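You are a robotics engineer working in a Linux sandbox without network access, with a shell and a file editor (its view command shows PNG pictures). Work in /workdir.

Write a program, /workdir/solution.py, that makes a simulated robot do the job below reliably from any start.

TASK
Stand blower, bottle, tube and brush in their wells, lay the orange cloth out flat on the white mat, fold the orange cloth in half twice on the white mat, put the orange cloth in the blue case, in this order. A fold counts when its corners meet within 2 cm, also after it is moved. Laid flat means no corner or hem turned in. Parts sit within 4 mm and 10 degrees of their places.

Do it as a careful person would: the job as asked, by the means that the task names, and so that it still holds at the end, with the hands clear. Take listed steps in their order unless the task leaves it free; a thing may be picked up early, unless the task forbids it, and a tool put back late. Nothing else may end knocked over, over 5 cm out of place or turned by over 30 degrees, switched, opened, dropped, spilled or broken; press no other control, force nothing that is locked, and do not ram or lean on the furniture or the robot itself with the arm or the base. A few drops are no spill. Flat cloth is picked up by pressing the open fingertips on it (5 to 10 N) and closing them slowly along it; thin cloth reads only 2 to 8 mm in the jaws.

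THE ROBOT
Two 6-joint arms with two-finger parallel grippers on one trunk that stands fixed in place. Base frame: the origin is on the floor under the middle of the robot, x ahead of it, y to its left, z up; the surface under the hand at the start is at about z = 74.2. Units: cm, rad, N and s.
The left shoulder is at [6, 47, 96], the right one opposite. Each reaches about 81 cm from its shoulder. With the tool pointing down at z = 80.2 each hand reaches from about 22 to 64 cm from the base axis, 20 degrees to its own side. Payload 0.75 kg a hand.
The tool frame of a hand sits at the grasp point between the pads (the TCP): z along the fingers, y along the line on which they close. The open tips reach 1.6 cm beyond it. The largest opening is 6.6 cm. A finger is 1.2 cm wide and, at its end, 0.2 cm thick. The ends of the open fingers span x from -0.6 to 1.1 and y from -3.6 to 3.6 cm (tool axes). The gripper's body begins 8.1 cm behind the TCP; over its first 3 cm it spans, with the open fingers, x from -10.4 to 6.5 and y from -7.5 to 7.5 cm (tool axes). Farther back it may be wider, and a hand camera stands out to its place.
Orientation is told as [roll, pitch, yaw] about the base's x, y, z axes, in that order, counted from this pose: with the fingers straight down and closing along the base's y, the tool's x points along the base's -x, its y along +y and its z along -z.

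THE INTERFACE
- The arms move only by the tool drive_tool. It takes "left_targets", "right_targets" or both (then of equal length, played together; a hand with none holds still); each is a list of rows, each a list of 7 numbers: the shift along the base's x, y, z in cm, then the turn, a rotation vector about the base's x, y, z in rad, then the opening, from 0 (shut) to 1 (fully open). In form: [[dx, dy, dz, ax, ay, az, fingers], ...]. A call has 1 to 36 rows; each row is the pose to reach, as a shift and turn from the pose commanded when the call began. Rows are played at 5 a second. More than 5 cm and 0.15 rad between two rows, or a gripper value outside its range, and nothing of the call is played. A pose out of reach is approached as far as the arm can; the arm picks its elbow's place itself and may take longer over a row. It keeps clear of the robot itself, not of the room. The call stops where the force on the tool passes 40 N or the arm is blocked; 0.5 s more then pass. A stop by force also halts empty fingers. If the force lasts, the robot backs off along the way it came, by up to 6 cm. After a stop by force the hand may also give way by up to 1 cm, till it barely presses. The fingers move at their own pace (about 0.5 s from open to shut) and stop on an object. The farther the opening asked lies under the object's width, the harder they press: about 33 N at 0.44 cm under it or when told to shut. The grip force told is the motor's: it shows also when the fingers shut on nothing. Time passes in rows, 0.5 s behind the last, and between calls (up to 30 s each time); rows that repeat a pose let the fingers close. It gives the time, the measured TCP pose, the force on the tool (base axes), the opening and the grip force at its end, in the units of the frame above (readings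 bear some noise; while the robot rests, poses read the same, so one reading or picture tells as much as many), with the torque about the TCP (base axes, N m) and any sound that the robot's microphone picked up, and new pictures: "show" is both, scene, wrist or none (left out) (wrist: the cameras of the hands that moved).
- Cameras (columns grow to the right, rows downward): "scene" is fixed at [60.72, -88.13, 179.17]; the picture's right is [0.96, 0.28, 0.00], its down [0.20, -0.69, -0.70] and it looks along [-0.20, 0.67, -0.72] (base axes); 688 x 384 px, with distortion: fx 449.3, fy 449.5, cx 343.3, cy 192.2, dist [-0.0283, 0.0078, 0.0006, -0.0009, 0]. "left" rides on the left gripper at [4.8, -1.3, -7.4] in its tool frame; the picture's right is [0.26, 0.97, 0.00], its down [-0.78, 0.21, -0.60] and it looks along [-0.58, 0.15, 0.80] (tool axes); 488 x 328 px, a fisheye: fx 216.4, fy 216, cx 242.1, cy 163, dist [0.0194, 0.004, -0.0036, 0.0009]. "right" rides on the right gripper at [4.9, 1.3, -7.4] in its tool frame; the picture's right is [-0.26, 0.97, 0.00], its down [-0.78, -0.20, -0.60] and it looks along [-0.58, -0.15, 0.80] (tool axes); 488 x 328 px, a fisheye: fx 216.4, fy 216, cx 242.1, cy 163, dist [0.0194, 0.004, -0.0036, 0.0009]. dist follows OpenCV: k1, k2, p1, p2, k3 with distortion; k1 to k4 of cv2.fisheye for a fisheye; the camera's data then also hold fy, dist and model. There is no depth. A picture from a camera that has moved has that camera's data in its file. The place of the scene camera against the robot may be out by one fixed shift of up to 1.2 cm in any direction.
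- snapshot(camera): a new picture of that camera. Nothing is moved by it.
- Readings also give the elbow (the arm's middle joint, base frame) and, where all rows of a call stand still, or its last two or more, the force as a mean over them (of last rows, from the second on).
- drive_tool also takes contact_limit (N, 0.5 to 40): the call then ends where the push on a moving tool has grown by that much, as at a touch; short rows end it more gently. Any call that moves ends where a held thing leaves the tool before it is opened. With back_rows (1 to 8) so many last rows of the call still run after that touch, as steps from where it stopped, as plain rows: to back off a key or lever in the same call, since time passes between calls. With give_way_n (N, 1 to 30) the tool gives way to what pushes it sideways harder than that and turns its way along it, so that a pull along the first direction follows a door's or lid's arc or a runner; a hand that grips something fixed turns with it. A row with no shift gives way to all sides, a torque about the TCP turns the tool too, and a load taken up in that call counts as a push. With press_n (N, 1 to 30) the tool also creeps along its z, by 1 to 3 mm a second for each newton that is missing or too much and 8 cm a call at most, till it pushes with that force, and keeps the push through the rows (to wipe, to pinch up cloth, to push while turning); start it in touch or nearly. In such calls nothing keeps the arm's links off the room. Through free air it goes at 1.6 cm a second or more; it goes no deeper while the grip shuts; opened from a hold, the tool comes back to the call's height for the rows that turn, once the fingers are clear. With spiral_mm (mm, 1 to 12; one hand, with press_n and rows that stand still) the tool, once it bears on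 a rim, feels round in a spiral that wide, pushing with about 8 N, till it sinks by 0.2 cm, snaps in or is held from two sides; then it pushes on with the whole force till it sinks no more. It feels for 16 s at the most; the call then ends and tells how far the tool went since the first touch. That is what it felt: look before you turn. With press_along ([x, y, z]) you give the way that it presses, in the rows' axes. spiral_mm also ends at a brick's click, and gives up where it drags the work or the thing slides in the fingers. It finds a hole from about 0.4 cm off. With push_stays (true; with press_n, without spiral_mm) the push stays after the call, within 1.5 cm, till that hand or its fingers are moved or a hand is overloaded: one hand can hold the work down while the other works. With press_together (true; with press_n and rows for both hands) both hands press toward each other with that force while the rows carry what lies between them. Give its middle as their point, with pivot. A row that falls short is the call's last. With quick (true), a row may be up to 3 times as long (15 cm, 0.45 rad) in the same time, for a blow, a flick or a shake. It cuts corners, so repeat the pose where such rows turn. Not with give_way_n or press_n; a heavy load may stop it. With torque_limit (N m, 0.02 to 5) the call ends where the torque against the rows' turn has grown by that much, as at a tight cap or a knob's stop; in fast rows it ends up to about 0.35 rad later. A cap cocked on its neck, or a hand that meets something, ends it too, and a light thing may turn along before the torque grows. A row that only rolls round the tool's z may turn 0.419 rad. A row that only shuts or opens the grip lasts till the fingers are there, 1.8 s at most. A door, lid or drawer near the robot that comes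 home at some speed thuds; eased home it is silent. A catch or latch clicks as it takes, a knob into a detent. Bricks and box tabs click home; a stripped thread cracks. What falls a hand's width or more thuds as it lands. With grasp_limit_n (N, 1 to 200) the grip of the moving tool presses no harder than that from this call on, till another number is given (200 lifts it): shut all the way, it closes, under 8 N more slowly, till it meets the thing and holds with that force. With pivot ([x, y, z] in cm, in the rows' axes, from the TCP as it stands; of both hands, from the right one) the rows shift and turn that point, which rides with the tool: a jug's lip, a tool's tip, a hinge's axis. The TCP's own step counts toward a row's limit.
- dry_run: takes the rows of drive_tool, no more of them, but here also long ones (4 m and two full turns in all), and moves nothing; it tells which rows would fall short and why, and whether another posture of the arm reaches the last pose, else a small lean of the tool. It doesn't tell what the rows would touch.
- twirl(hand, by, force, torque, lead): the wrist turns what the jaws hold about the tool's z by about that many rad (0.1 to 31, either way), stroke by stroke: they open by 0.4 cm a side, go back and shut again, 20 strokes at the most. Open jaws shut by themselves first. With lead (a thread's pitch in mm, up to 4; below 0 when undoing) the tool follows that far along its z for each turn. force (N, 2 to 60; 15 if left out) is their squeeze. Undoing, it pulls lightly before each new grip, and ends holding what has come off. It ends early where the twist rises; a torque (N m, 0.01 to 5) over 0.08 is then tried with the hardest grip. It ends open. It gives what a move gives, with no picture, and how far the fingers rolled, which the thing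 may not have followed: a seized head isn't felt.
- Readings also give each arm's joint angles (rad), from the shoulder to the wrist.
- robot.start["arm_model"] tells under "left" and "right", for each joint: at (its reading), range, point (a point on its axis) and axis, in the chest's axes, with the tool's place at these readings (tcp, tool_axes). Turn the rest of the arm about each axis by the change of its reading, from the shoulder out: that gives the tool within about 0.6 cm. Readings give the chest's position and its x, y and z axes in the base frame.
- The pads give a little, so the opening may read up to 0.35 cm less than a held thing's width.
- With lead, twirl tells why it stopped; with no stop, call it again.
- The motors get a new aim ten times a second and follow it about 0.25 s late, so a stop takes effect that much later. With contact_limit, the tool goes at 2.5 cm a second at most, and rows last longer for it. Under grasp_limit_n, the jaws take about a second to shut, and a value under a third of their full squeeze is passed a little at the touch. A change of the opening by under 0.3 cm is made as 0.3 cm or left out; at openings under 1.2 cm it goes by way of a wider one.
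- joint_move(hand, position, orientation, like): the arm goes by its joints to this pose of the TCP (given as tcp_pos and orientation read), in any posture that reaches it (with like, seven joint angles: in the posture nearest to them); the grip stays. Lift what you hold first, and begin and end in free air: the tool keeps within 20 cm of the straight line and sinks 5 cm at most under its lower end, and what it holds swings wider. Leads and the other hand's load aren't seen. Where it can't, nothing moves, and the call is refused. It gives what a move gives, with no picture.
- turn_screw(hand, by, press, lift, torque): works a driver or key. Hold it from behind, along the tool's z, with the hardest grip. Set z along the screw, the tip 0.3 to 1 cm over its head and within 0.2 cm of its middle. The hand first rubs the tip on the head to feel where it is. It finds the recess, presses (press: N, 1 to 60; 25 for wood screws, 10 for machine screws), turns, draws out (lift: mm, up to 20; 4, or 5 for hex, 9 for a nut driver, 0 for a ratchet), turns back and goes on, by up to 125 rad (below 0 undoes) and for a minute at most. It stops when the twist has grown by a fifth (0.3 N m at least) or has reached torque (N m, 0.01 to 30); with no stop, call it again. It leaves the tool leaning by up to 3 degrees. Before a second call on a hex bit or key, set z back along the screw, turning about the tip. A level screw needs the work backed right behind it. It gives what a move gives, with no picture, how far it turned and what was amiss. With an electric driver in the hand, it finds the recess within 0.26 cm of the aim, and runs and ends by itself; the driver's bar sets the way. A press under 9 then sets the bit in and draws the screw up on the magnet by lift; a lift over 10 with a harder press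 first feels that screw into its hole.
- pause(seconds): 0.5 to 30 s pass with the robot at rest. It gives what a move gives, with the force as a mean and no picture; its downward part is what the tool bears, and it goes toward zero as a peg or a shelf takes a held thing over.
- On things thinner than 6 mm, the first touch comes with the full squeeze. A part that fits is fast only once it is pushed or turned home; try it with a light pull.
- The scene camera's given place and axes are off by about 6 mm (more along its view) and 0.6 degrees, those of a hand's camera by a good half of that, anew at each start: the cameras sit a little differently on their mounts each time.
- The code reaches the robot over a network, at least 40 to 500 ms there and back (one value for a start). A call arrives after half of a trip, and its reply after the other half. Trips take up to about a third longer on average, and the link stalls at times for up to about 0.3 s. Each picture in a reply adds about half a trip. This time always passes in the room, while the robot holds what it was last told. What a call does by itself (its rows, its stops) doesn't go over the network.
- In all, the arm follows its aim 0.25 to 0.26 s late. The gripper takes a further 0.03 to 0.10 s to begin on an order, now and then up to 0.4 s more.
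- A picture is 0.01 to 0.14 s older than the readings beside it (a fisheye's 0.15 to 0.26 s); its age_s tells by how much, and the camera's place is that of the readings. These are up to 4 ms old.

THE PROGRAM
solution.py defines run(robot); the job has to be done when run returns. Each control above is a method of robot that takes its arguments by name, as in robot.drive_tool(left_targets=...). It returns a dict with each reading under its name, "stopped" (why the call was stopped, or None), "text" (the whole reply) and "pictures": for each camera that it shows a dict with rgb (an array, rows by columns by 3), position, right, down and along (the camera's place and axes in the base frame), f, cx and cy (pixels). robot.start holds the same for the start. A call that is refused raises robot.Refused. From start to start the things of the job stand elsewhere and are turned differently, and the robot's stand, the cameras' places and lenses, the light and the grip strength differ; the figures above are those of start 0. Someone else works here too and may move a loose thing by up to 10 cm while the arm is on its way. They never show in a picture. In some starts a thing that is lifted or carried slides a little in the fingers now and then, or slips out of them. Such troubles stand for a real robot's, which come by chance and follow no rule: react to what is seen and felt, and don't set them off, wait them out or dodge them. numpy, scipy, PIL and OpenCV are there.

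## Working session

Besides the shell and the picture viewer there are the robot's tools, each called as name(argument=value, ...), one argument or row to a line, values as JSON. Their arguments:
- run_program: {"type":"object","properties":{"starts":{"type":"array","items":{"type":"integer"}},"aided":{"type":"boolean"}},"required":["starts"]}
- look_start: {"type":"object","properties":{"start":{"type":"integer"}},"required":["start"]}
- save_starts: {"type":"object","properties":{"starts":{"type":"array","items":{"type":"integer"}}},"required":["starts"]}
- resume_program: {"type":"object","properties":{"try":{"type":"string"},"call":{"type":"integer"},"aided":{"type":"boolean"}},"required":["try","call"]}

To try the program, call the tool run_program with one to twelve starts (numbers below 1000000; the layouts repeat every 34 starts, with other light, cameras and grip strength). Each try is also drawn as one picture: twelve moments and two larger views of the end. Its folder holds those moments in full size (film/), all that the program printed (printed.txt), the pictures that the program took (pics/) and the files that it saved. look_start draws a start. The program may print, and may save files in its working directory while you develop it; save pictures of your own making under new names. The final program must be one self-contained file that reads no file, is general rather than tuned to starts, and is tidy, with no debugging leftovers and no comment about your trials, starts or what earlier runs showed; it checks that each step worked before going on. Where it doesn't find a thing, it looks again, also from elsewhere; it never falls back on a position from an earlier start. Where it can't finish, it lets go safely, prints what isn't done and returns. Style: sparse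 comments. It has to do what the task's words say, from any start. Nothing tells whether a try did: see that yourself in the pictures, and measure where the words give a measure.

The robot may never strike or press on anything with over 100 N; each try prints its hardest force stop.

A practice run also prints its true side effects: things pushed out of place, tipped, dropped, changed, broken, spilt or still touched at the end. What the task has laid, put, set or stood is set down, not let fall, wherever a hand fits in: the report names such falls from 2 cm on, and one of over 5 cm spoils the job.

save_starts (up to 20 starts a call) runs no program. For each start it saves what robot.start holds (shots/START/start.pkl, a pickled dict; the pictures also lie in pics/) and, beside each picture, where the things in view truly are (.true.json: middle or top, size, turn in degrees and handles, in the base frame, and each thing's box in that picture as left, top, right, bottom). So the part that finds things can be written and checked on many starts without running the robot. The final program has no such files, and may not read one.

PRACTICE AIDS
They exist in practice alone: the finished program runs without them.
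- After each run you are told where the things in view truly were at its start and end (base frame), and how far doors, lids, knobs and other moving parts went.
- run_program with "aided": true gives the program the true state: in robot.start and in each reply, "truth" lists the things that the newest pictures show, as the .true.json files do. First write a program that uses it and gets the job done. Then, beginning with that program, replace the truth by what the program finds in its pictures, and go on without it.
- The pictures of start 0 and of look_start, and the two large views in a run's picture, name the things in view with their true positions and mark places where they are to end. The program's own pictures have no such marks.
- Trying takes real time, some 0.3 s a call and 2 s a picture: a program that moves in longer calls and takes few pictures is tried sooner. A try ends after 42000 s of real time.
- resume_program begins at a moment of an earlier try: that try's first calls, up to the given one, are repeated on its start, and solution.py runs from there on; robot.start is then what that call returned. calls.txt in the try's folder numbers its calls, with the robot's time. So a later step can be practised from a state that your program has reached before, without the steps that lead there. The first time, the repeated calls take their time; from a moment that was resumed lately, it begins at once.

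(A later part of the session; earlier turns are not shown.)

```bash
cd /workdir && cat src/e_outline.py src/g_fold.py src/h_job.py src/z_run.py
```

```text
# ---------------------------------------------------------------- seeing cloth

SIDE = 29.8
# after no, one and two folds: least and most area, shortest and longest sides, deepest dent
SHAPES = ((805, 920, (27.5, 31.5), 1.1),
          (390, 470, ([13.2, 28, 13.2, 28], [15.9, 31, 15.9, 31]), 1.3),
          (180, 245, (12.8, 16.1), 1.5))


def is_orange(rgb):
    red, green, blue = np.moveaxis(rgb, -1, 0)
    clipped = red > 238
    return np.maximum(red - green, clipped * (green - blue)) > 0.085 * (rgb.sum(-1) + 20)


class Vertex:
    """A place where the outline turns sharply; it may be a corner of the cloth or only the end of a fold."""

    def __init__(self, outline, index):
        self.index = index
        self.point = outline.at(index)
        self.ways, self.runs, lines, bends = [], [], [], []
        for sense in (1, -1):
            points = outline.at(index + sense * np.arange(3, 14))
            way = np.linalg.svd(points - points.mean(0))[2][0]
            way *= np.sign(way @ (points[-1] - points[0]))
            self.ways.append(way)
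            lines.append(points.mean(0))
            bends.append(np.abs(cross(way, points - points.mean(0))).max())
            self.runs.append(outline.straight_run(index, sense))
        self.angle = np.arccos(np.clip(self.ways[0] @ self.ways[1], -1, 1))
        self.outward = -unit(self.ways[0] + self.ways[1])
        tip = lines[0] + self.ways[0] * cross(lines[1] - lines[0], self.ways[1]) / (cross(*self.ways) + 1e-6)
        self.blunt, self.bend = norm(tip - self.point), max(bends)
        self.score = np.exp(-((self.angle - np.pi / 2) / 0.3) ** 2 - (self.blunt / 0.8) ** 2 - (self.bend / 0.25) ** 2)


class Outline:
    """The outline of the cloth on the table, counterclockwise, as some pictures agree on it."""

    STEP = 0.25

    def __init__(self, views, centre):
        self.views = views
        self.grid = Grid(centre, 42, 0.14)
        cloth, bare = np.any([self.cover(view) for view in views], 0)
        mask = cv2.morphologyEx((cloth & ~bare).astype(np.uint8), cv2.MORPH_CLOSE, np.ones((3, 3)))
        contours = cv2.findContours(mask, cv2.RETR_EXTERNAL, cv2.CHAIN_APPROX_NONE)[0]
        self.area = max(map(cv2.contourArea, contours), default=0) * self.grid.step**2
        if self.area < 50:
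            raise Lost("the cloth is not in sight")
        contour = max(contours, key=cv2.contourArea)
        self.mask = cv2.drawContours(np.zeros_like(mask), [contour], -1, 1, -1) > 0
        self.centre = at_height(self.grid.xy[self.mask].mean(0), MAT_Z)
        self.whole = np.sum(ndimage.binary_dilation(self.mask, iterations=2) & ~cloth & ~bare) < 25
        points = ndimage.gaussian_filter1d(self.grid.origin + self.grid.step * contour[:, 0, ::-1], 1.2, axis=0, mode="wrap")
        if cross(points, np.roll(points, -1, 0)).sum() < 0:
            points = points[::-1]
        length = np.r_[0, np.cumsum(norm(np.diff(points, axis=0)))]
        self.points = at_height(np.c_[[np.interp(np.arange(0, length[-1], self.STEP), length, c) for c in points.T]].T, MAT_Z)
        ahead, behind = (unit(np.roll(self.points, shift, 0) - self.points) for shift in (-7, 7))
        sharpness = np.where(cross(ahead, behind) > 0, (ahead * behind).sum(1), -1)
        peaks = (sharpness > -0.8) & (sharpness == ndimage.maximum_filter1d(sharpness, 13, mode="wrap"))
        self.vertices = [Vertex(self, index) for index in np.flatnonzero(peaks)]

    def cover(self, view):
        """Where the picture shows cloth, and where it shows that there is none."""
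        rgb = self.grid.draw(view, view.colours(), MAT_Z + 0.1)
        orange = is_orange(rgb)
        return orange, ~orange & ((rgb.max(-1) > 85) | (greenness(rgb) > 0.06))

    def moved_in(self, view):
        return np.sum(ndimage.binary_erosion(self.mask, iterations=9) & self.cover(view)[1]) * self.grid.step**2 > 14

    def at(self, index):
        return self.points[index % len(self.points)]

    def straight_run(self, index, sense):
        """For how many steps from this point on the outline stays about straight."""
        points = self.at(index + sense * np.arange(int(SIDE / self.STEP) + 4))
        for count in range(8, len(points), 2):
            chord = points[count] - points[0]
            if np.abs(cross(unit(chord), points[:count] - points[0])).max() > 0.3 + 0.03 * norm(chord):
                break
        return count - 2

    def depth(self, points):
        """How far points lie inside the outline."""
        contour = self.points[:, :2].astype(np.float32)
        return np.array([cv2.pointPolygonTest(contour, (float(x), float(y)), True) for x, y, _ in np.atleast_2d(points)])

    def quad(self, yaw=0.0):
        """Where straight lines fitted to the four sides meet, counterclockwise from the near right."""
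        corners = at_height(cv2.boxPoints(cv2.minAreaRect(self.points[:, :2].astype(np.float32))), MAT_Z)
        middle = corners.mean(0)
        corners = np.array(sorted(corners, key=lambda corner: wrap(bearing(corner - middle) - yaw)))
        for _ in range(2):
            lines = []
            for a, b in zip(corners, np.roll(corners, -1, 0)):
                share, inside = (self.points - a) @ (b - a) / norm(b - a) ** 2, cross(unit(b - a), self.points - a)
                near = self.points[(np.abs(share - 0.5) < 0.42) & (inside < 4)]
                if len(near) < 8:
                    return corners
                fit = cv2.fitLine(near[:, :2].astype(np.float32), cv2.DIST_L1, 0, 0.01, 0.01).ravel()
                lines.append((at_height(fit[2:], MAT_Z), at_height(fit[:2], 0.0)))
            corners = np.array([p + u * cross(q - p, v) / (cross(u, v) + 1e-6) for (p, u), (q, v) in zip(lines[-1:] + lines, lines)])
        return corners

    def sides(self):
        """The lengths of the right, far, left and near side."""
        return norm(np.roll(self.quad(), -1, 0) - self.quad())

    def yaw(self):
        near_right, far_right, far_left, near_left = self.quad()
        return bearing(far_right + far_left - near_right - near_left)

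    def dents(self):
        """How far the outline falls short of its four corners, and of its sides at the most."""
        corners = self.quad()
        along = np.vstack([np.linspace(a, b, 21)[2:-2] for a, b in zip(corners, np.roll(corners, -1, 0))])
        return -self.depth(corners), -self.depth(along).min()

    def is_folded(self, times):
        """Whether this is the outline of the whole cloth, a half or a quarter of it, with nothing turned in or standing out."""
        least, most, (short, long), dent = SHAPES[times]
        sides, (corners, along) = self.sides(), self.dents()
        return (self.whole and least < self.area < most and corners.max() < dent and along < dent + 0.3
                and np.all(sides > short) and np.all(sides < long))


# ---------------------------------------------------------------- folding the cloth and putting it away

class Folder(Spreader):
    def __init__(self, robot):
        super().__init__(robot)
        self.creased = False

    def first_fold(self, outline):
        """The cloth is hung from its middle line and laid down, which lines the halves up by itself."""
        near_right, far_right, far_left, near_left = outline.quad()
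        middles = (near_left + far_left) / 2, (near_right + far_right) / 2
        across, way = unit(middles[0] - middles[1]), self.mat.R[:, 0]
        grips = {arm: Grip(middle - 2 * arm.side * across, bearing(across) - arm.side * np.pi / 2, 4.0) for arm, middle in zip(self.arms, middles)}
        if not all(self.can_take(arm, grip) for arm, grip in grips.items()):
            raise OutOfReach("the cloth's sides are out of reach")
        self.hover(grips)
        self.pinch(grips)
        self.cloth_at = self.mat.point(self.hem_line() + 7.3, 3.3)
        first, end = (self.left.tip + self.right.tip) / 2, self.cloth_at + 6 * way
        offsets = {arm: 0.98 * at_height(arm.tip - first, 0.0) for arm in grips}
        turn = wrap(bearing(way) + np.pi / 2 - bearing(across))

        def along(*places, **options):
            self.draw({arm: [(at_height(point, MAT_Z + z) + rot(UP * share * turn) @ offsets[arm], grip.closing + share * turn)
                             for point, z, share in places] for arm, grip in grips.items()}, step=1.5, **options)

        along((first, 17, 0), (end - 20 * way, 17, 1), rest=4)
        along(*[(end - back * way, z, 1) for back, z in ((18.4, 14), (14, 11), (4, 4), (0, 1.1))])
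        self.release(dict.fromkeys(grips, 4 * way))
        self.creased, self.misses = False, 0

    def crease(self, outline):
        """Both hands stroke the first fold flat, from its middle to its ends."""
        near_right, far_right, far_left, _ = outline.quad()
        middle, across = (far_right + far_left) / 2 + 0.8 * unit(near_right - far_right), unit(far_left - far_right)
        grips = {arm: Grip(middle + 3 * arm.side * across, bearing(across) - arm.side * np.pi / 2, 0.0, lean=-0.6 * arm.side * across)
                 for arm in self.arms}
        if not all(self.can_take(arm, grip) for arm, grip in grips.items()):
            raise OutOfReach("the fold is out of reach")
        log("  gap", arms_gap({arm: grip.pose for arm, grip in grips.items()}))  #D
        self.hover(grips)
        self.touch_down(grips, 6)
        tell(self, "on fold"); snap(self, "on fold")  #D
        self.bear_down({arm: [(run * arm.side * across, 0.0) for run in np.linspace(0.8, 11, 14)] for arm in grips}, 6)
        tell(self, "creased"); snap(self, "creased")  #D
        self.lift_off(grips)
        self.creased = True

    def hem_line(self):
        """Where on the mat the hems are to lie: within the left hand's reach, and with room for the right one beside the wells."""
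        return np.clip(32 - self.mat.centre[0], -18, -10.5)

    def take_edge(self, arm, loose, closed, along, flap, thickness):
        """Takes an open edge this far along from its loose corners: the outer finger pushes all layers up against the inner one."""
        way, width = unit(closed - loose), flap + 1.3
        inward = arm.side * np.cross(way, UP)
        grip = Grip(loose + along * way + (flap - width / 2) * inward, bearing(way) + np.pi / 2, width, width / 2 * inward,
                    slope=-0.06 * arm.side)
        if not self.can_take(arm, grip):
            raise OutOfReach("the cloth's edge is out of reach")
        self.hover({arm: grip})
        self.pinch({arm: grip}, press=5, squeeze=200, thickness=thickness)
        tell(self, "pinched"); wide(self, "pinched", arm)  #D
        return grip, inward

    def second_fold(self, outline):
        """The left hand carries the half's left end over to the right one, and strokes the edge down there."""
        arm, (near_right, far_right, far_left, near_left) = self.left, outline.quad()
        grip, way = self.take_edge(arm, near_left, far_left, 5.8, 3.4, 0.2)
        first, last = at_height(arm.tip, MAT_Z + 0.3), near_right + 6.6 * unit(far_right - near_right) - 5 * way + 1.2 * UP
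        self.cloth_at = last - 2.5 * way

        def poses(points):
            return [arm.leaning(point, grip.closing, np.outer(np.linspace(0, 0.9, 90), way))[0] for point in points]

        self.follow({arm: poses(first + (1 - np.cos(angle)) / 2 * (last - first) + 9 * np.sin(angle) * UP
                                for angle in np.linspace(0.1, np.pi, 26))})
        tell(self, "down"); wide(self, "down", arm); log("  lean", arm.pose[1][:, 2])  #D
        self.fingers({arm: 0.3}, grasp_limit_n=200)
        self.follow({arm: [(p + abs(R[2, 1]) * UP, R) for p, R in poses(last + run * way for run in range(1, 6))]})
        tell(self, "swept"); wide(self, "swept", arm)  #D
        self.lift_off([arm])
        tell(self, "FOLDED")  #D

    def in_case(self, outline):
        return np.abs(self.case.local(outline.points)[:, :2]).max() < Case.HALF

    def stow(self, outline):
        """The open edge is turned up against the inner finger, and by it the cloth is drawn in over the case's wall."""
        arm, (loose, closed, _, _), back = self.right, outline.quad(), self.case.R[:, 1]
        flap, along = ((4.0, 6.2), (4.5, 7.0), (4.2, 5.5))[self.misses % 3]
        grip, inward = self.take_edge(arm, loose, closed, along, flap, 0.25)
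        pinched = arm.pose
        self.draw({arm: [(arm.tip + 3 * inward + 5 * UP, grip.closing)]}, step=1.2, rest=3, leans={arm: 0.25 * inward})
        view = self.look(arm)
        beneath = [loose + x * unit(closed - loose) + y * inward for x in range(0, 8) for y in (2, 2.5, 3)]
        tell(self, "raised"); wide(self, "raised", arm); log("  beneath", np.mean(is_orange(sample(view.colours(), view.project(beneath)))))  #D
        if np.mean(is_orange(sample(view.colours(), view.project(beneath)))) > 0.6:
            self.misses += 1
            self.go(arm, (pinched[0] + 0.5 * UP, pinched[1]), step=1)
            self.unpinch({arm: grip})
            tell(self, "back")  #D
            raise Lost("a layer has stayed on the mat")
        rough = Case.guess(self.scene(), self.mat)
        log("  case off", rough and rough.place - self.case.place)  #D
        if rough and norm(rough.centre - self.case.centre) > 2:
            self.place_case(rough)
        places = (2, 16), (4.5, 11), (7, 9), (12, 5)
        if V.get("drag"): places = (-5, 7.5), (0, 8.5), (5, 8), (12, 5.5)  #D
        self.draw({arm: [(at_height(arm.tip, MAT_Z + places[0][1]), grip.closing)]}, step=1.2)
        self.cloth_at = self.case.point(0, 0, Case.FLOOR)
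        for places, lean in (places, 0.0), ([(15, 0.8)], 0.4):
            self.draw({arm: [(self.case.point(along - 7.5, Case.HALF - way, Case.FLOOR + z), bearing(back)) for way, z in places]},
                      step=1.2, leans={arm: lean * back})
        tell(self, "in"); wide(self, "in", arm)  #D
        self.release({arm: UP - 3.3 * back}, {arm: lean * back})
        tell(self, "STOWED")  #D


# ---------------------------------------------------------------- the job

ROUNDS = 45


class Job(Folder):
    def __init__(self, robot):
        super().__init__(robot)
        self.cloth_state = "not laid flat, folded or in the case"

    def pack_items(self):
        self.locate_case()
        for item in self.items:
            self.pack(item)
            log("PACKED", item.name, self.reading["t"])  #D
        self.heap = self.heap[:0]

    def next_step(self, outline, folds):
        """What to do with the cloth as it is seen now, and with how many sound folds that leaves it."""
        if folds == 2 and outline.is_folded(2):
            return self.stow, 2
        if folds == 1 and outline.is_folded(1):
            return (self.second_fold, 2) if self.creased else (self.crease, 1)
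        square = outline.area > 745 and outline.sides().min() > 25 and abs(wrap(outline.yaw() - self.mat.yaw)) < 0.4
        if square and np.abs(self.mat.local(outline.points)).max() < MAT_HALF + 0.3:
            if self.short_hem(outline) is not None:
                return self.smooth, 0
            if outline.is_folded(0):
                return self.first_fold, 1
        return self.spread_once, 0

    def pack_cloth(self):
        """Where a step has gone wrong it is tried again, or the cloth is spread anew."""
        folds, stuck = 0, False
        for _ in range(ROUNDS):
            if folds == 2:
                self.park(self.left)
                self.locate_case()
            outline = self.see_cloth(37 - 5 * folds)
            log("   shape", folds, outline.sides(), *outline.dents(), "CALL", self.ncalls); rel(self, "   true")  #D
            if folds == 2 and self.in_case(outline) and outline.is_folded(2):
                self.cloth_state = None
                return
            step, after = (self.spread_once, 0) if stuck else self.next_step(outline, folds)
            log("STEP", step.__name__)  #D
            folds, stuck = min(folds, after), False
            self.cloth_state = ("not laid flat, folded or in the case", "not folded twice or in the case", "not in the case")[folds]
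            try:
                step(outline)
                folds = after
            except (Lost, OutOfReach) as trouble:
                log("LOST", repr(trouble), traceback.format_exc()[-300:] if isinstance(trouble, OutOfReach) else "")  #D
                stuck = isinstance(trouble, OutOfReach)
                self.drop_safely()
        raise Trouble("the cloth does not come right")

    def let_go_of_all(self):
        if self.held:
            self.rid_hand()
        self.drop_safely()
        self.park(*self.arms)

    def undone(self):
        missing = [f"the {item.name} is not in its well" for item in self.items if item not in self.packed]
        return missing + [f"the cloth is {self.cloth_state}"] * bool(self.cloth_state)


def run(robot):
    job = Job(robot)
    try:
        job.calibrate()
        job.pack_items()
        job.pack_cloth()
        job.park(*job.arms)
    except Trouble as trouble:
        print(f"Stopped: {trouble}. Not done: {'; '.join(job.undone()) or 'nothing'}.")
        try:
            job.let_go_of_all()
        except Trouble as further:
            print(f"The hands could not be cleared: {further}.")
```

```bash
cd /workdir && cat src/f_cloth.py
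```

```text
# ---------------------------------------------------------------- handling cloth

FOREARM = 30.3
HAND_BALLS = np.array([(-8, 0, -11, 2.5), (-4, 0, -11, 2.5), (4.5, 0, -9, 2.5), (0, 5, -10.5, 2.5), (0, -5, -10.5, 2.5),
                       (0, 0, -12, 3.5), (0, 0, -18, 4), (0, 0, -4.5, 2.5), (0, 0, -1, 1.5)])


def arms_gap(poses):
    """How near the two hands come to each other, or to the other's forearm."""
    balls = []
    for arm, (p, R) in poses.items():
        wrist = p + R @ TIP - HAND_LENGTH * R[:, 2]
        out = wrist - arm.shoulder
        elbow = wrist - out / 2 + np.sqrt(max(FOREARM**2 - out @ out / 4, 0)) * unit(np.cross(out, np.cross(UP, out)))
        balls.append(np.r_[np.c_[p + HAND_BALLS[:, :3] @ R.T, HAND_BALLS[:, 3]], np.linspace([*wrist, 4.5], [*elbow, 4.5], 9)])
    a, b = balls
    return np.min(norm(a[:, None, :3] - b[:, :3]) - a[:, 3:] - b[:, 3])


class Grip:
    """Where the open fingertips come down on the cloth, the bearing on which they close, and how they shift meanwhile."""

    def __init__(self, point, closing, width, drift=np.zeros(3), lean=np.zeros(3), slope=0.0):
        self.point, self.closing, self.width = at_height(point, MAT_Z), closing, width
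        self.drift, self.lean, self.slope = drift, lean, slope
        self.pose = None


class ClothHands(ItemHands):
    """Looks at the cloth, pinches it and lets go of it."""

    def __init__(self, robot):
        super().__init__(robot)
        self.cloth_at = self.outline = None
        self.misses = 0
        self.wary = True

    def cloth_views(self, centre, height, dip):
        """Pictures from two sides, by both hands where both get there."""
        poses = {arm: self.viewpoint(arm, centre, height, -arm.side * np.pi / 2 - bearing(centre - arm.shoulder), 0.7, dip)
                 for arm in self.arms if abs(centre[1]) < 22}
        if poses and None not in poses.values() and arms_gap(poses) > 2:
            self.move({arm: [arm.raised(arm.pose, 86 - arm.pose[0][2]), pose] for arm, pose in poses.items()},
                      dict.fromkeys(poses, 1.0), step=3.5, rest=2)
            return [self.look(arm) for arm in self.arms]
        arm = min(self.arms, key=lambda arm: norm(centre - arm.shoulder))
        return [view for swing in (0.6, -0.6) if (view := self.look_at(arm, centre, height - 5, swing + dip - 0.37))]

    def see_cloth(self, height=37.0):
        places = [self.cloth_at] + [self.mat.point(x, y) for x, y in ((-8, 35), (0, 0), (12, 35), (-5, -30))]
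        for centre in [place for place in places if place is not None]:
            try:
                outline = Outline(self.cloth_views(centre, height, 0.37), centre)
                if norm((outline.centre - centre)[:2]) > 9:
                    outline = Outline(self.cloth_views(outline.centre, height, 0.37), outline.centre)
                if not outline.whole:
                    outline = Outline(outline.views + self.cloth_views(outline.centre, height, 0.62), outline.centre)
            except Lost:
                continue
            self.cloth_at, self.outline = outline.centre, outline
            note(self, outline)  #D
            return outline
        raise Trouble("the cloth is nowhere to be seen")

    def can_take(self, arm, grip):
        pose = grip.pose = (arm.level_hand if grip.width else arm.hand)(grip.point, grip.closing, grip.lean)
        return (bool(pose) and self.room(pose) > 1 and hand_gap(pose, grip.width, self.obstacles()) > 0.5
                and arm.reaches(pose, (pose[0] + 5 * UP, pose[1])))

    def bear_down(self, rows, press=4, **options):
        """Plays rows of (shift, opening) while the fingertips press on the table."""
        targets = {arm.name + "_targets": [[*map(float, shift), 0.0, 0.0, 0.0, float(grip)] for shift, grip in steps]
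                   for arm, steps in rows.items()}
        for arm, steps in rows.items():
            arm.grip = steps[-1][1]
        return self.call("drive_tool", **targets, press_n=press, press_along=[0, 0, -1], **options)["stopped"]

    def land(self, arms, press=4):
        for _ in range(5):
            before = {arm: arm.tip[2] for arm in arms}
            self.bear_down({arm: [(np.zeros(3), arm.grip)] * 4 for arm in arms}, press)
            if all(before[arm] - arm.tip[2] < 0.04 or arm.force[2] > press + 1.5 for arm in arms):
                break

    def hover(self, grips):
        """Brings the hands over their grips and sees whether the cloth is still there."""
        if len(grips) == 1:
            self.take_turn(*grips)
        goals = {arm: arm.raised(grip.pose, 10) for arm, grip in grips.items()}
        ways = [arm.sweep(arm.pose, goal, np.linspace(0.1, 0.9, 9)) for arm, goal in goals.items()]
        if len(grips) == 2 and min(arms_gap(dict(zip(goals, poses))) for poses in zip(*ways)) < 1.5:
            self.park(*grips)
            self.move({arm: [(arm.shoulder + (aside := rot(0.4 * arm.side * UP)) @ (p - arm.shoulder) + 5 * UP, aside @ R)]
                       for arm, (p, R) in goals.items()}, step=3)
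        self.move({arm: [goal] for arm, goal in goals.items()}, dict.fromkeys(grips, 1.0), step=3)
        self.wary = not (self.wary and any(self.outline.moved_in(self.look(arm)) for arm in grips))
        if not self.wary:
            raise Lost("the cloth is not where it was")

    def touch_down(self, grips, press):
        """Presses the fingertips, both bearing alike, on the cloth."""
        tips = {arm: grip.point + abs(grip.slope) * grip.width / 2 * UP for arm, grip in grips.items()}
        axes = {arm: rot(grip.slope * heading(grip.closing - np.pi / 2)) @ grip.pose[1] for arm, grip in grips.items()}

        def above(height):
            return {arm: [(tips[arm] + height * UP - axes[arm] @ TIP, axes[arm])] for arm in grips}

        for _ in range(3):
            self.move(above(2.5), {arm: grip.width / FULL_OPEN for arm, grip in grips.items()}, step=2)
            self.move(above(0.5), step=1.2)
            self.land(grips, press)
            miss = {arm: at_height(arm.tip - grip.point, 0.0) for arm, grip in grips.items()}
            log("  down", *[np.r_[miss[a][:2], slope(a), a.tip[2], a.force[2]] for a in grips])  #D
            tilt = {arm: (arm.slope - grip.slope) * (grip.width > 0) for arm, grip in grips.items()}
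            if all(abs(tilt[arm]) < 0.014 + 0.15 * abs(grip.slope) and norm(miss[arm]) < (0.4 if grip.width else 1.0) for arm, grip in grips.items()):
                return
            for arm in grips:
                tips[arm] = tips[arm] - 0.8 * miss[arm]
                axes[arm] = rot(0.8 * tilt[arm] * np.cross(UP, axes[arm][:, 1])) @ axes[arm]

    def pinch(self, grips, press=4, squeeze=15, thickness=0.07):
        self.touch_down(grips, press)
        shares = np.r_[np.linspace(0, 1, 7)[1:], 1, 1]
        for _ in range(4):
            gaps = {arm: arm.opening * (arm.opening > 1.2) for arm in grips}
            stopped = self.bear_down({arm: [(s * gaps[arm] / grip.width * grip.drift, (1 - s) * gaps[arm] / FULL_OPEN) for s in shares]
                                      for arm, grip in grips.items()}, press, grasp_limit_n=squeeze)
            log("  closing", stopped, [(a.opening, self.reading[a.name + "_grasp_force"]) for a in grips])  #D
            if not stopped:
                break
        self.call("pause", seconds=1.0)
        rel(self, "  pinched")  #D
        if any(arm.opening < thickness for arm in grips):
            self.misses += 1
            self.unpinch(grips)
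            raise Lost("the cloth did not come between the fingers")

    def unpinch(self, grips):
        """Opens the fingers on the table, so that they draw the pinched place smooth again."""
        self.land(grips, 3)
        shares = np.r_[np.linspace(0, 1, 7)[1:], 1]
        rows = {}
        for arm, grip in grips.items():
            back = -rot(UP * (arm.closing - grip.closing)) @ grip.drift
            rows[arm] = [(s * back, s * grip.width / FULL_OPEN) for s in shares]
        self.bear_down(rows, 3, grasp_limit_n=200)
        self.lift_off(grips)

    def lift_off(self, arms):
        self.move({arm: [(arm.pose[0] + 1.5 * UP, arm.pose[1]), arm.raised(arm.pose, 6)] for arm in arms}, step=1.5)

    def release(self, sweeps, leans=None):
        """Opens a little and smooths the pinched place down along each hand's sweep."""
        self.fingers(dict.fromkeys(sweeps, 0.3), grasp_limit_n=200)
        self.trace({arm: [(arm.tip + sweep + rise * UP, arm.closing) for rise in (0, 7)] for arm, sweep in sweeps.items()},
                   step=1.0, leans=leans)

    def draw(self, routes, **options):
        """Moves hands that hold cloth."""
        stopped = self.trace(routes, **options)
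        if stopped or any(arm.opening < 0.04 for arm in routes):
            log("  draw", stopped, [a.opening for a in routes])  #D
            raise Lost("the cloth has slipped")

    def drop_safely(self):
        """Lays down on the mat whatever cloth is still in a hand."""
        holding = [arm for arm in self.arms if arm.grip == 0 and arm.opening > 0.04]
        empty = [arm for arm in self.arms if arm not in holding]
        if empty:
            self.park(*empty)
            self.fingers(dict.fromkeys(empty, 1.0), grasp_limit_n=200)
        if holding:
            middle = np.mean([arm.tip for arm in holding], 0)
            high = max(middle[2], MAT_Z + 14)
            for x, y in ((-8, 2), (-2, 8), (0, 14)):
                place = self.mat.point(x, y * sum(arm.side for arm in holding), 1.5)
                stations = at_height(middle, high), at_height(place, high), place
                with contextlib.suppress(OutOfReach):
                    self.trace({arm: [(arm.tip + station - middle, arm.closing) for station in stations] for arm in holding})
                    break
            else:
                self.move({arm: [(at_height(arm.pose[0], high), arm.pose[1])]
                           + [arm.radial_hand(self.mat.point(-5, 12 * arm.side, z)) for z in (14, 1.5)] for arm in holding})
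            self.fingers(dict.fromkeys(holding, 0.6), grasp_limit_n=200)
            self.lift_off(holding)
            self.cloth_at = self.mat.point(-4, 0)


# ---------------------------------------------------------------- spreading the cloth

# a swing that throws the hanging cloth out behind the hands: how far they are short of their goal, and how high
SWING = (19, 31.5), (31, 31.5), (20, 25), (15, 15), (11, 11), (6, 7)
RAISING = (8, 0), (20, 0.3), (28, 0.65), (33, 1)


class Hang:
    """Where both hands are while the cloth hangs between them, to be laid down away from the robot (way 1) or towards it (-1)."""

    def __init__(self, mat, grips, turns, way):
        self.mat, self.grips, self.turns, self.way = mat, grips, turns, way
        left, right = (grip.point + grip.drift for grip in grips.values())
        self.first, self.half = (left + right) / 2, norm(left - right) / 2 - 0.5
        self.skew, self.aside = wrap(bearing(left - right) - np.pi / 2 - mat.yaw), 0.0

    def at(self, x, z, share=1.0):
        """Each hand's point and closing, this share of the way from the grips to a hem held at x across the mat."""
        centre = at_height(self.first + share * (self.mat.point(x, self.aside) - self.first), MAT_Z + z)
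        across = heading(self.mat.yaw + np.pi / 2 + (1 - share) * self.skew)
        places = {}
        for arm, grip in self.grips.items():
            inset = 1.3 + (grip.width - 0.6) * np.cos(grip.closing + self.turns[arm] - self.mat.yaw) ** 2
            places[arm] = (centre + arm.side * self.half * across - share * self.way * inset * self.mat.R[:, 0],
                           grip.closing + share * self.turns[arm])
        return places

    def poses(self, *place):
        return {arm: arm.hand(*hold) for arm, hold in self.at(*place).items()}

    def keep_off(self, balls, end):
        """Shifts the lay to the left till the right hand stays clear of these balls."""
        arm = [*self.grips][1]
        for self.aside in np.arange(0, 8, 0.5):
            holds = [(self.at(end - back * self.way, z)[arm], out) for back, z, out in ((11, 9, 0), (6, 6, 0), (0, 0, 3))]
            if all(hand_gap(arm.hand(point - out * self.mat.R[:, 1], closing), 4.0, balls) > 0 for (point, closing), out in holds):
                return

    def gap(self):
        return min(arms_gap({arm: grip.pose for arm, grip in self.grips.items()}), arms_gap(self.poses(-16, 0)) - 4 * (self.half > 10.5),
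                   *[arms_gap(self.poses(0, z, share)) for z, share in RAISING])


class Spreader(ClothHands):
    """Hangs the cloth by its likeliest corners and lays it down, again and again, till it lies flat."""

    def __init__(self, robot):
        super().__init__(robot)
        self.stale = 0  # how often a nearly flat cloth has been laid again without being turned
        self.strokes = np.zeros(4)

    def corner_grips(self, arm, outline, vertex, toward):
        """Ways to pinch a vertex. Cloth rises in a fold when the fingers close along a hem; on the bias it only shrinks."""
        width = 3.6 + 0.7 * (self.misses % 3)
        grips = []
        for way in sorted(vertex.ways, key=lambda way: -way @ toward, reverse=self.misses % 2 == 1):
            inward = np.cross(UP, way) * np.sign(cross(vertex.outward, way))
            point = vertex.point + (width / 2 + 0.7 + 1.3 / np.tan(np.clip(vertex.angle, 0.7, 1.8))) * way + 1.3 * inward
            grips += [Grip(point, bearing(way) + flip, width, width / 2 * way) for flip in (0, np.pi)]
        for skew in np.arange(1, 13) * np.pi / 6 + np.pi / 3:
            grips.append(Grip(vertex.point - 3.4 * vertex.outward, bearing(vertex.outward) + skew, 5.2))
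        for rank, grip in enumerate(grips):
            grip.rank = min(rank // 2, 3)
            if outline.depth(grip.point)[0] > 0.6 and self.case.gap(grip.point) > 4 and self.can_take(arm, grip):
                yield grip

    @staticmethod
    def twist(arm, point, closing):
        return wrap(closing - np.pi / 2 - bearing(point - arm.shoulder))

    def turns_freely(self, arm, grip, stations):
        """Whether the wrist can follow to these (point, turn)."""
        start = self.twist(arm, grip.point, grip.closing) + bearing(grip.point - arm.shoulder)
        return all(abs(start + turn - bearing(point - arm.shoulder)) < 2.65 for point, turn in [(grip.point, 0)] + stations)

    def drape(self, outline, vertex):
        """The left hand hangs the cloth by one corner and draws it out across the mat; gives whether it could."""
        arm = self.left
        end = next((p for y in np.arange(-11, 10) if norm(((p := self.mat.point(-6, y)) - arm.shoulder)[:2]) < 66), self.mat.point(-6, 10))
        start = self.mat.point(-6, min(self.mat.local(end)[1] + 55, 47))
        turn = wrap(self.mat.yaw - np.pi / 2 - bearing(vertex.outward))
        for grip, turn in itertools.product(self.corner_grips(arm, outline, vertex, -vertex.outward), (turn, turn - 2 * np.pi * np.sign(turn))):
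            early = turn - np.clip(turn, -1, 1)
            if self.turns_freely(arm, grip, [(start, early), (end, turn)]):
                break
        else:
            return False
        log("drape", outline.vertices.index(vertex), grip.rank, self.mat.local(grip.point), grip.closing, turn)  #D
        self.hover({arm: grip})
        self.pinch({arm: grip})
        early, late, way = grip.closing + early, grip.closing + turn, unit(end - start)
        self.draw({arm: [(grip.point + 12 * UP, grip.closing), (start + 42 * UP, early)]}, step=2.5)
        self.cloth_at = end - 17 * way
        self.draw({arm: [(start + 4 * way + 36 * UP, early), (start + 22 * way + 25 * UP, late),
                         (end - 7 * way + 4 * UP, late), (end + 0.6 * UP, late)]})
        self.unpinch({arm: grip})
        return True

    def lay_plan(self, outline, a, b):
        """How the left hand takes vertex a and the right hand b, or None."""
        line = b.point - a.point
        turn = wrap(self.mat.yaw - np.pi / 2 - bearing(line))
        if abs(turn) > 1.9:
            return None
        way = -np.sign(cross(line, outline.centre - a.point))
        options, turns = [], {}
        for arm, vertex in zip(self.arms, (a, b)):
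            turns[arm] = turn + np.clip(wrap(self.mat.yaw + np.arctan2(arm.side, way) - bearing(vertex.outward) - turn), -1.2, 1.2)
            stations = [(self.mat.point(x, 11 * arm.side), turns[arm]) for x in (-20, 15)]
            options.append([grip for grip in self.corner_grips(arm, outline, vertex, arm.side * line) if self.turns_freely(arm, grip, stations)][:4])
        hangs = [Hang(self.mat, dict(zip(self.arms, grips)), turns, way) for grips in itertools.product(*options)]
        return min([hang for hang in hangs if hang.gap() > 1.5], default=None,
                   key=lambda hang: sum(grip.rank for grip in hang.grips.values()) - 0.1 * min(hang.gap(), 8))

    def lay(self, hang, taut):
        """Swings the cloth out and lays it down. The hands come down inwards, which keeps the held corners from turning
        under, and then open on the mat while they draw the hem straight."""
        def along(*places, **options):
            self.draw({arm: [hang.at(*place)[arm] for place in places] for arm in self.arms}, **options)

        grips, way, across = hang.grips, hang.way, self.mat.R[:, 1]
        self.hover(grips)
        self.pinch(grips)
        self.cloth_at = self.mat.centre
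        along(*[(0, z, share) for z, share in RAISING])
        while hang.half < 17 and not taut:
            hang.half += 0.6
            along((0, 33), step=0.5)
            reached, pull = (self.left.tip - self.right.tip) @ across / 2, (self.right.force - self.left.force) @ across / 2
            log("   pull", hang.half, reached, pull)  #D
            if pull > 9 or (pull > 3 and reached < hang.half - 0.25):
                hang.half = reached - 0.5
                break
        near, far = max(STAND_X + 4.5 - self.mat.centre[0], -28), min(66.5 - self.mat.centre[0], FAR_WALL - 9)
        end = min(15, far - 1) if way > 0 else -16
        hang.keep_off(self.obstacles(), end)
        along((end - 7 * way, 31.5), rest=4)
        swing = [hang.poses(np.clip(end - back * way, near, far), z) for back, z in SWING]
        self.follow({arm: [poses[arm] for poses in swing] for arm in grips}, rest=0, quick=True)
        along((end - 2 * way, 4), (end, 2.8))
        hang.half -= np.clip((arms_gap(hang.poses(end, 0)) - 1) / 2, 0, 2)
        along((end, 0.6), step=0.8)
        self.land(grips, 2)
        self.bear_down({arm: [(5 * share * arm.side * across, min(1, 1.5 * share) * grip.width / FULL_OPEN)
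                              for share in np.r_[np.linspace(0.1, 1, 10), 1]] for arm, grip in grips.items()}, 2, grasp_limit_n=200)
        self.lift_off(grips)

    def haul(self, outline):
        """Lifts the cloth by any place that a hand can take and brings it to the mat."""
        inside = outline.grid.xy[::14, ::14][outline.mask[::14, ::14]]
        places = sorted(at_height(inside, MAT_Z), key=lambda place: norm(place - outline.centre))
        for place, arm, swing in itertools.product(places, self.arms, (0, 0.7, -0.7, 1.4, -1.4)):
            grip = Grip(place, bearing(place - arm.shoulder) + np.pi / 2 + swing, 5.0)
            if outline.depth(place)[0] > 2 and self.can_take(arm, grip) and hand_gap(grip.pose, grip.width, self.case.spheres()) > 0.5:
                log("haul", arm.name, place)  #D
                self.hover({arm: grip})
                self.pinch({arm: grip}, press=7)
                self.draw({arm: [(place + 32 * UP, grip.closing)]})
                return self.drop_safely()
        raise Trouble("the cloth is out of reach")

    def stroke_starts(self, arm, corner, outward, inward):
        """Where the shut fingers can come down near a corner to draw it outward along a hem."""
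        for inset, roll in itertools.product((1.0, 2.2, 3.5, 5.0), (0, np.pi / 2, -np.pi / 2)):
            closing = bearing(corner - arm.shoulder) + np.pi / 2 + roll
            start, end = (Grip(corner + inset * inward - back * outward, closing, 0.0) for back in (3.5, 1.0))
            if self.can_take(arm, start) and self.can_take(arm, end):
                start.pose = max(start.pose, end.pose, key=lambda pose: pose[1][2, 2])
                yield start

    def short_hem(self, outline):
        """The side that most needs drawing straight, or None."""
        dents = outline.dents()[0]
        need = SIDE - outline.sides() + np.maximum(dents, np.roll(dents, -1)) / 2 - self.strokes
        return np.argmax(need + [0, 0.5, 0, 0.5] * (need > 1.1)) if need.max() > 1.1 else None

    def smooth(self, outline):
        """Both hands press on the ends of a hem that lies short, draw it straight and brush its corners down."""
        side, corners = self.short_hem(outline), outline.quad()
        self.strokes[side] += 1
        ends = dict(zip(self.arms, corners[list(((0, 1), (2, 1), (2, 3), (3, 0))[side])]))
        middle = sum(ends.values()) / 2
        ways, inward = {arm: unit(end - middle) for arm, end in ends.items()}, unit(corners.mean(0) - middle)
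        pairs = itertools.product(*[self.stroke_starts(arm, end, ways[arm], inward) for arm, end in ends.items()])
        grips = next((dict(zip(ends, pair)) for pair in pairs if arms_gap({arm: grip.pose for arm, grip in zip(ends, pair)}) > 2), None)
        log("  stroke", side, grips and [((g.point - middle) @ inward, np.arccos(-g.pose[1][2, 2])) for g in grips.values()])  #D
        if not grips:
            self.strokes[side] = 9
            return
        self.hover(grips)
        self.touch_down(grips, 2)
        run = (SIDE - outline.sides()[side]) / 2 + 1.3
        self.bear_down({arm: [(share * run * ways[arm], 0.0) for share in np.r_[np.linspace(0.2, 1, 5), 1, 1]] for arm in grips}, 4)
        tell(self, "drawn")  #D
        self.trace({arm: [(arm.tip + 0.6 * UP, arm.closing)] for arm in grips})
        offs = {arm: Grip(end + (run + 1) * ways[arm] - inward, arm.closing, 0.0) for arm, end in ends.items()}
        if all(self.can_take(arm, off) for arm, off in offs.items()):
            self.trace({arm: [(at_height(point, MAT_Z + 0.4), arm.closing) for point in (arm.tip, off.point)] for arm, off in offs.items()}, step=1.0)
            tell(self, "brushed")  #D
        self.lift_off(grips)

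    def pair_score(self, outline, a, b):
        """How much is to be gained by holding two vertices, and whether they are seen to be the ends of a straight hem."""
        line = b.point - a.point
        apart = norm(line)
        in_line = min(max(way @ line for way in a.ways), -min(way @ line for way in b.ways)) > 0.96 * apart
        hem = in_line and abs(apart - SIDE) < 2
        depths = cross(unit(line), outline.grid.xy[outline.mask] - a.point[:2])
        beyond = np.mean(depths > 0)
        score = (a.score + 0.15) * (b.score + 0.15) * np.exp(-abs(apart - SIDE) / 15 - min(beyond, 1 - beyond) / 0.25)
        if hem:
            # the swing opens what is turned in at the far end, but not along the sides
            filled = np.sum(np.abs(depths) < 24) * outline.grid.step**2 / (24 * SIDE)
            score *= 3 + 6 * min(filled, 1) ** 10
        if apart > SIDE + 2 and outline.area > 380:
            score *= 0.25
        if abs(line @ self.mat.R[:, 1]) > 0.7 * apart:
            score *= 0.3**self.stale
        return score * (1 if beyond > 0.5 else 2), hem

    def spread_once(self, outline):
        self.strokes = np.zeros(4)
        couples = [(a, b) for a, b in itertools.permutations(outline.vertices, 2) if norm(a.point - b.point) > 15 and outline.area > 260]
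        for (score, hem), a, b in sorted([(self.pair_score(outline, a, b), a, b) for a, b in couples], key=lambda option: -option[0][0]):
            hang = self.lay_plan(outline, a, b)
            if hang:
                log("lay", outline.vertices.index(a), outline.vertices.index(b), score, hem, [g.rank for g in hang.grips.values()], hang.skew, hang.way, self.stale)  #D
                if self.stale == 3:
                    hang.way = -hang.way
                self.lay(hang, hem)
                self.stale = (self.stale + 1) % 4 if outline.area > 650 and abs(hang.skew) < 0.8 else 0
                return
        vertices = outline.vertices if self.case.gap(outline.centre) > 0 else []
        for vertex in sorted(vertices, key=lambda v: -(v.score + 0.2) * norm(v.point - outline.centre) ** 2):
            if self.drape(outline, vertex):
                return
        self.haul(outline)
```

```bash
cd /workdir && cat e65.py full.py e61.py; cat show.sh; grep -n "^def \|^class " dev.py; cat queue.json
```

```text
def over(c,o,al=6.2,flap=3.5,slope=.06,press=5,top=9,low=1.1,short=1.7,sweep=5.5,dx=.6,op=.3,pr=0):
    L,R=c.arms; nr,fr,fl,nl=o.quad(); along=unit(fl-nl); inw=np.cross(along,UP); w=flap+1.3
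    g=Grip(nl+al*along+(flap-w/2)*inw,bearing(-inw),w,w/2*inw,slope=-slope); assert c.can_take(L,g)
    c.hover({L:g}); c.pinch({L:g},press,200); tell(c,'pinched'); wide(c,'pinched',L)
    P=at_height(L.tip,MAT_Z); Q=nr+(al+dx)*unit(fr-nr)-(flap+short)*inw
    def arc(*ts,**k): c.draw({L:[((P+Q)/2+(P-Q)/2*np.cos(t*np.pi)+(top*np.sin(t*np.pi)+low*t+.3*(1-t))*UP,g.closing) for t in ts]},step=1.2,**k)
    arc(*np.linspace(.1,1,10)); tell(c,'down'); wide(c,'down',L)
    c.fingers({L:op},grasp_limit_n=200); tell(c,'open'); wide(c,'open',L); T=at_height(L.tip,MAT_Z+low)
    for s in (.33,.66,1):
        c.trace({L:[(T+s*sweep*inw,L.closing)]},step=1); tell(c,'swept'); wide(c,'swept',L)
    c.lift_off([L]); tell(c,'FOLDED')
    c.cloth_at=(nr+fr)/2-7*inw
def hang(c,o,al=6.8,flap=3.5,slope=.06,press=5,deep=0):
    L,R=c.arms; e=Edge(o); u,v=c.mat.R.T[:2]; w=flap+1.3
    g=Grip(e.loose+al*e.along+(flap-w/2)*e.inward,bearing(e.inward),w,w/2*e.inward,slope=slope); assert c.can_take(R,g)
    c.hover({R:g}); c.pinch({R:g},press,200); tell(c,'pinched'); wide(c,'pinched',R)
    def carry(*ps): c.draw({R:[(p,bearing(v)) for p in ps]},step=1.3,rest=3)
    start=c.mat.point(c.hem_line()+al+1,max(-16,-11-c.mat.centre[1])); c.cloth_at=start+12*v
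    carry(R.tip+8*UP+2*v,start+29*UP); tell(c,'hang'); snap(c,'hang')
    carry(*[start+way*v+z*UP for way,z in ((1.6,26.5),(6,23))]); tell(c,'touch'); snap(c,'touch')
    carry(*[start+way*v+z*UP for way,z in ((14,16.5),(20,11.5))]); tell(c,'laid'); snap(c,'laid')
    goal=start+4*v-al*u
    for short,z in ((6,8),(2,4),(0,1.3)):
        goal=c.corner_near(goal,-unit(u+v),4+short/2)
        carry(goal+al*u+(flap+.3+short)*v+z*UP)
    tell(c,'down'); wide(c,'down',R); c.unpinch({R:g}); tell(c,'FOLDED')
def run(robot):
    e=Exp(robot,'/workdir/runs/116_start87/packed'); V.update(popq()); log('SEEN 0 VARIANT',V)
    def body(c):
        c.cloth_at=c.mat.point(-4,3); o=c.see_cloth(32)
        globals()[V.pop('f','over')](c,o,**V)
        o=seen(c,27); SNAPS.append(draw_note(NOTES[-1],0,210,12,o)); sheet(SNAPS[:-1]+SNAPS[-1:],'sheet.png',8,.86)
    record(e.c,robot,body)
ROUNDS=22
def run(robot):
    V['drag']=int(abs(robot.start['left_tcp_pos'][0])*100)%2; log('VARIANT',V)
    def body(c):
        try:
            c.calibrate(); c.calibrated=1; c.pack_items()
            c.park(*c.arms); checkpoint(c,'packed'); log('CALL',c.ncalls)
            c.pack_cloth(); c.park(*c.arms); log('DONE',c.reading['t'],c.ncalls)
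        except Trouble as e:
            log('FAILED',traceback.format_exc()[-500:]); print('FAILED',e); c.let_go_of_all()
    record(Job,robot,body)
def mid_fold(c,o,w=4.0,hem=2.5,fold=1.5,press=8,two=1,lean=.45,sq=15,top=17,slack=.95):
    nr,fr,fl,nl=o.quad(); L,R=c.arms
    u=unit(fr+fl-nr-nl); v=np.cross(UP,u); near,far=(nr+nl)/2,(fr+fl)/2
    G={L:Grip(far-fold*u,bearing(v),w),R:Grip(near+hem*u,bearing(v),w,lean=lean*u)} if two else {L:Grip(near+hem*u,bearing(v),w)}
    assert all(c.can_take(a,g) for a,g in G.items())
    if two: log('gap',arms_gap({a:g.pose for a,g in G.items()}),[g.pose[1][:,2] for g in G.values()])
    c.hover(G); c.pinch(G,press,sq); tell(c,'pinch'); snap(c,'pinch',*G)
    m=np.mean([a.tip for a in G],0); P={a:at_height(m+slack*(a.tip-m),MAT_Z) for a in G}; e=c.mat.centre[1]+3-m[1]
    def go(*w,b=0,**k): c.draw({a:[(P[a]+y*v+z*UP,g.closing) for y,z in w] for a,g in G.items()},step=1.5,leans={R:two*lean*u+b*v},**k)
    go((0,8)); tell(c,'up'); snap(c,'up',[*G][-1])
    go((0,top),(e-18,top),rest=4); tell(c,'hang'); snap(c,'hang',[*G][-1])
    go((e-16.5,14),(e-13,11),(e-4,4)); tell(c,'low')
    go((e,1.3)); tell(c,'down'); snap(c,'down',[*G][-1])
    c.release({a:4*v for a in G},{R:two*lean*u}); tell(c,'FOLDED')
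    c.cloth_at=m+(e-6)*v
    o=seen(c,27); SNAPS.append(draw_note(NOTES[-1],0,210,12,o)); sheet(SNAPS,'sheet.png',6); return o
def run(robot):
    e=Exp(robot,'/workdir/runs/116_start87/packed'); V.update(popq()); log('SEEN 0 VARIANT',V)
    def body(c):
        c.cloth_at=c.mat.point(-4,3); o=seen(c,32); tell(c,'half')
        mid_fold(c,o,**V)
    record(e.c,robot,body)
#!/bin/bash
cd /workdir; f=""
for r in "$@"; do d=$(ls -d runs/${r}*|head -1); echo == $d; grep -vE "^SEEN [1-9]|^SEEN 0 [0-9]|closing|pinched mid|STEP|shape|true mid" $d/log.txt | sed -E 's/ own .*//; s/ \[5[0-9.]*, -[0-9.]*\]$//' | sed -E "s, R \([^)]*\),,"| cut -c1-190; f="$f $d/sheet.png"; done
python3 mont.py 1 1 $f
5:def state_of(c):
9:class U(pickle.Unpickler):
12:def plain(o):
17:def unplain(o):
25:def dump(o,name): pickle.dump(plain(o),open(name+'.pkl','wb'))
26:def load(name): return unplain(pickle.load(open(name if name.endswith('.pkl') else name+'.pkl','rb')))
27:def checkpoint(c,name):
29:def restore(cls,robot,name):
41:def truth(c,name):
43:def sheet(ims,name,cols=3,scale=1):
52:def log(*a):
54:def ct(c):
57:class Exp:
73:def pinch(c,goals,width=4.0,force=4,z=MAT_Z,hover=6,rows=6):
87:def held(c,x,z,half,turn,y=0):
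90:def run2(c,*ws,**k): return c.trace({a:[w[a] for w in ws] for a in c.arms},**k)
91:def forces(c): return c.reading['left_contact_force'],c.reading['right_contact_force']
92:def lay(e,near=-15.5):
106:def reach_pinch(c,a,p,yaw):
110:def pinch2(c,goals,force=4,z=MAT_Z,rows=7,keep=1.0):
131:def overview(e,tag=''):
134:def slope(a): return np.degrees(a.pose[1][2,1])
135:def press(c,arms,rows,force):
137:def pinch3(c,a,p,cl,w,force=4,bias=0,fix=True,rows=7):
152:def unpinch(c,a,w,force=3):
155:def tr(c,item,foot):
160:def record(cls,robot,body):
189:def overlay(v,it,f,axis=UP,h=None,size=380):
198:def note(c,o):
204:def draw_note(n,k=0,size=420,half=27,o=None,label=''):
216:def snap(c,tag,*arms):
224:def HOOK(*a): pass
225:def zoom(c,tag,p,half=60):
229:def lay_exp(robot,variants,far=1,name='029_start3'):
246:def pairs(c):
249:def seen(c,h=37):
251:def trial(c,arm,point,closing,w,press,rows=6,drift=np.zeros(3),squeeze=200,lift=3,tag='',lean=np.zeros(3),undo=True):
264:def close(c,arm,p,tag,swings=(0,),h=13):
271:def stroke(c,lines,press=2,closing=None,w=0.0,rate=.6):
282:def corners_log(c,tag):
284:def cc(c):
286:def eye(c,arm,p,yaw,dist=9,h=3.5,lean=.75):
289:def edge_trial(c,arm,edge,inward,f,slope,press=5,gap=1.0,lift=7,flip=False,lean=np.zeros(3),squeeze=200):
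297:def prows(c,arm,poses,grips,press=None):
304:def finger_pose(point,R,sign,w):
307:def grip_trial(c,arm,kind,edge,inward,flip,idx,f=4,slope=.05,press=5,lift=7,push=3):
330:class Still:
332:def left_end(c): o=cc(c); return at_height([o[[1,2],0].max()+2,o[[1,2],1].max()],MAT_Z),np.array([0,-1,0.]),True,[1,2]
333:def right_hem(c): o=cc(c); return at_height([o[[0,3],0].min(),o[[0,3],1].max()+2],MAT_Z),np.array([1,0,0.]),False,[0,3]
334:def rel(c,tag):
338:def big(c,tag,arm):
340:def snap(c,tag,*arms):
345:def two(c,o,hem=2.0,fold=1.2,lean=.45,flip=0,end=1.0,press=9,back=.5,shift=0,low=2.0):
361:def one(c,o,hem=3.0,shift=0,press=9,top=16,end=-13.5,start=4):
372:def tiny(c,tag,arm,n=8):
374:def stages(c,arm,point,closing,w=6.5,press=9,rows=2,drift=0,marks=(5.5,4.5,3.5,2.5,1.3,0),slope=0,tag=''):
386:def popq():
390:def gather(c,arm,g,press,stop,rise,rows=5):
402:def topview(c,arm,p,tag,n=8):
405:def wide(c,tag,arm,n=6):
407:def snap(c,tag,*arms):
413:def side(c,arm,p,tag,yaw=-np.pi/2,n=6,dist=6,h=4):
418:def hands(c,tag,n=6):
422:def top(c,tag,h=37,half=20):
424:def glide(c,routes,grips=None,step=1.5,rest=1,**k):
433:def relu(c,tag,u):
437:def tell(c,tag):
441:def corner_note(c,view,grid,p):
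447:def held_truly(c):
[]
```

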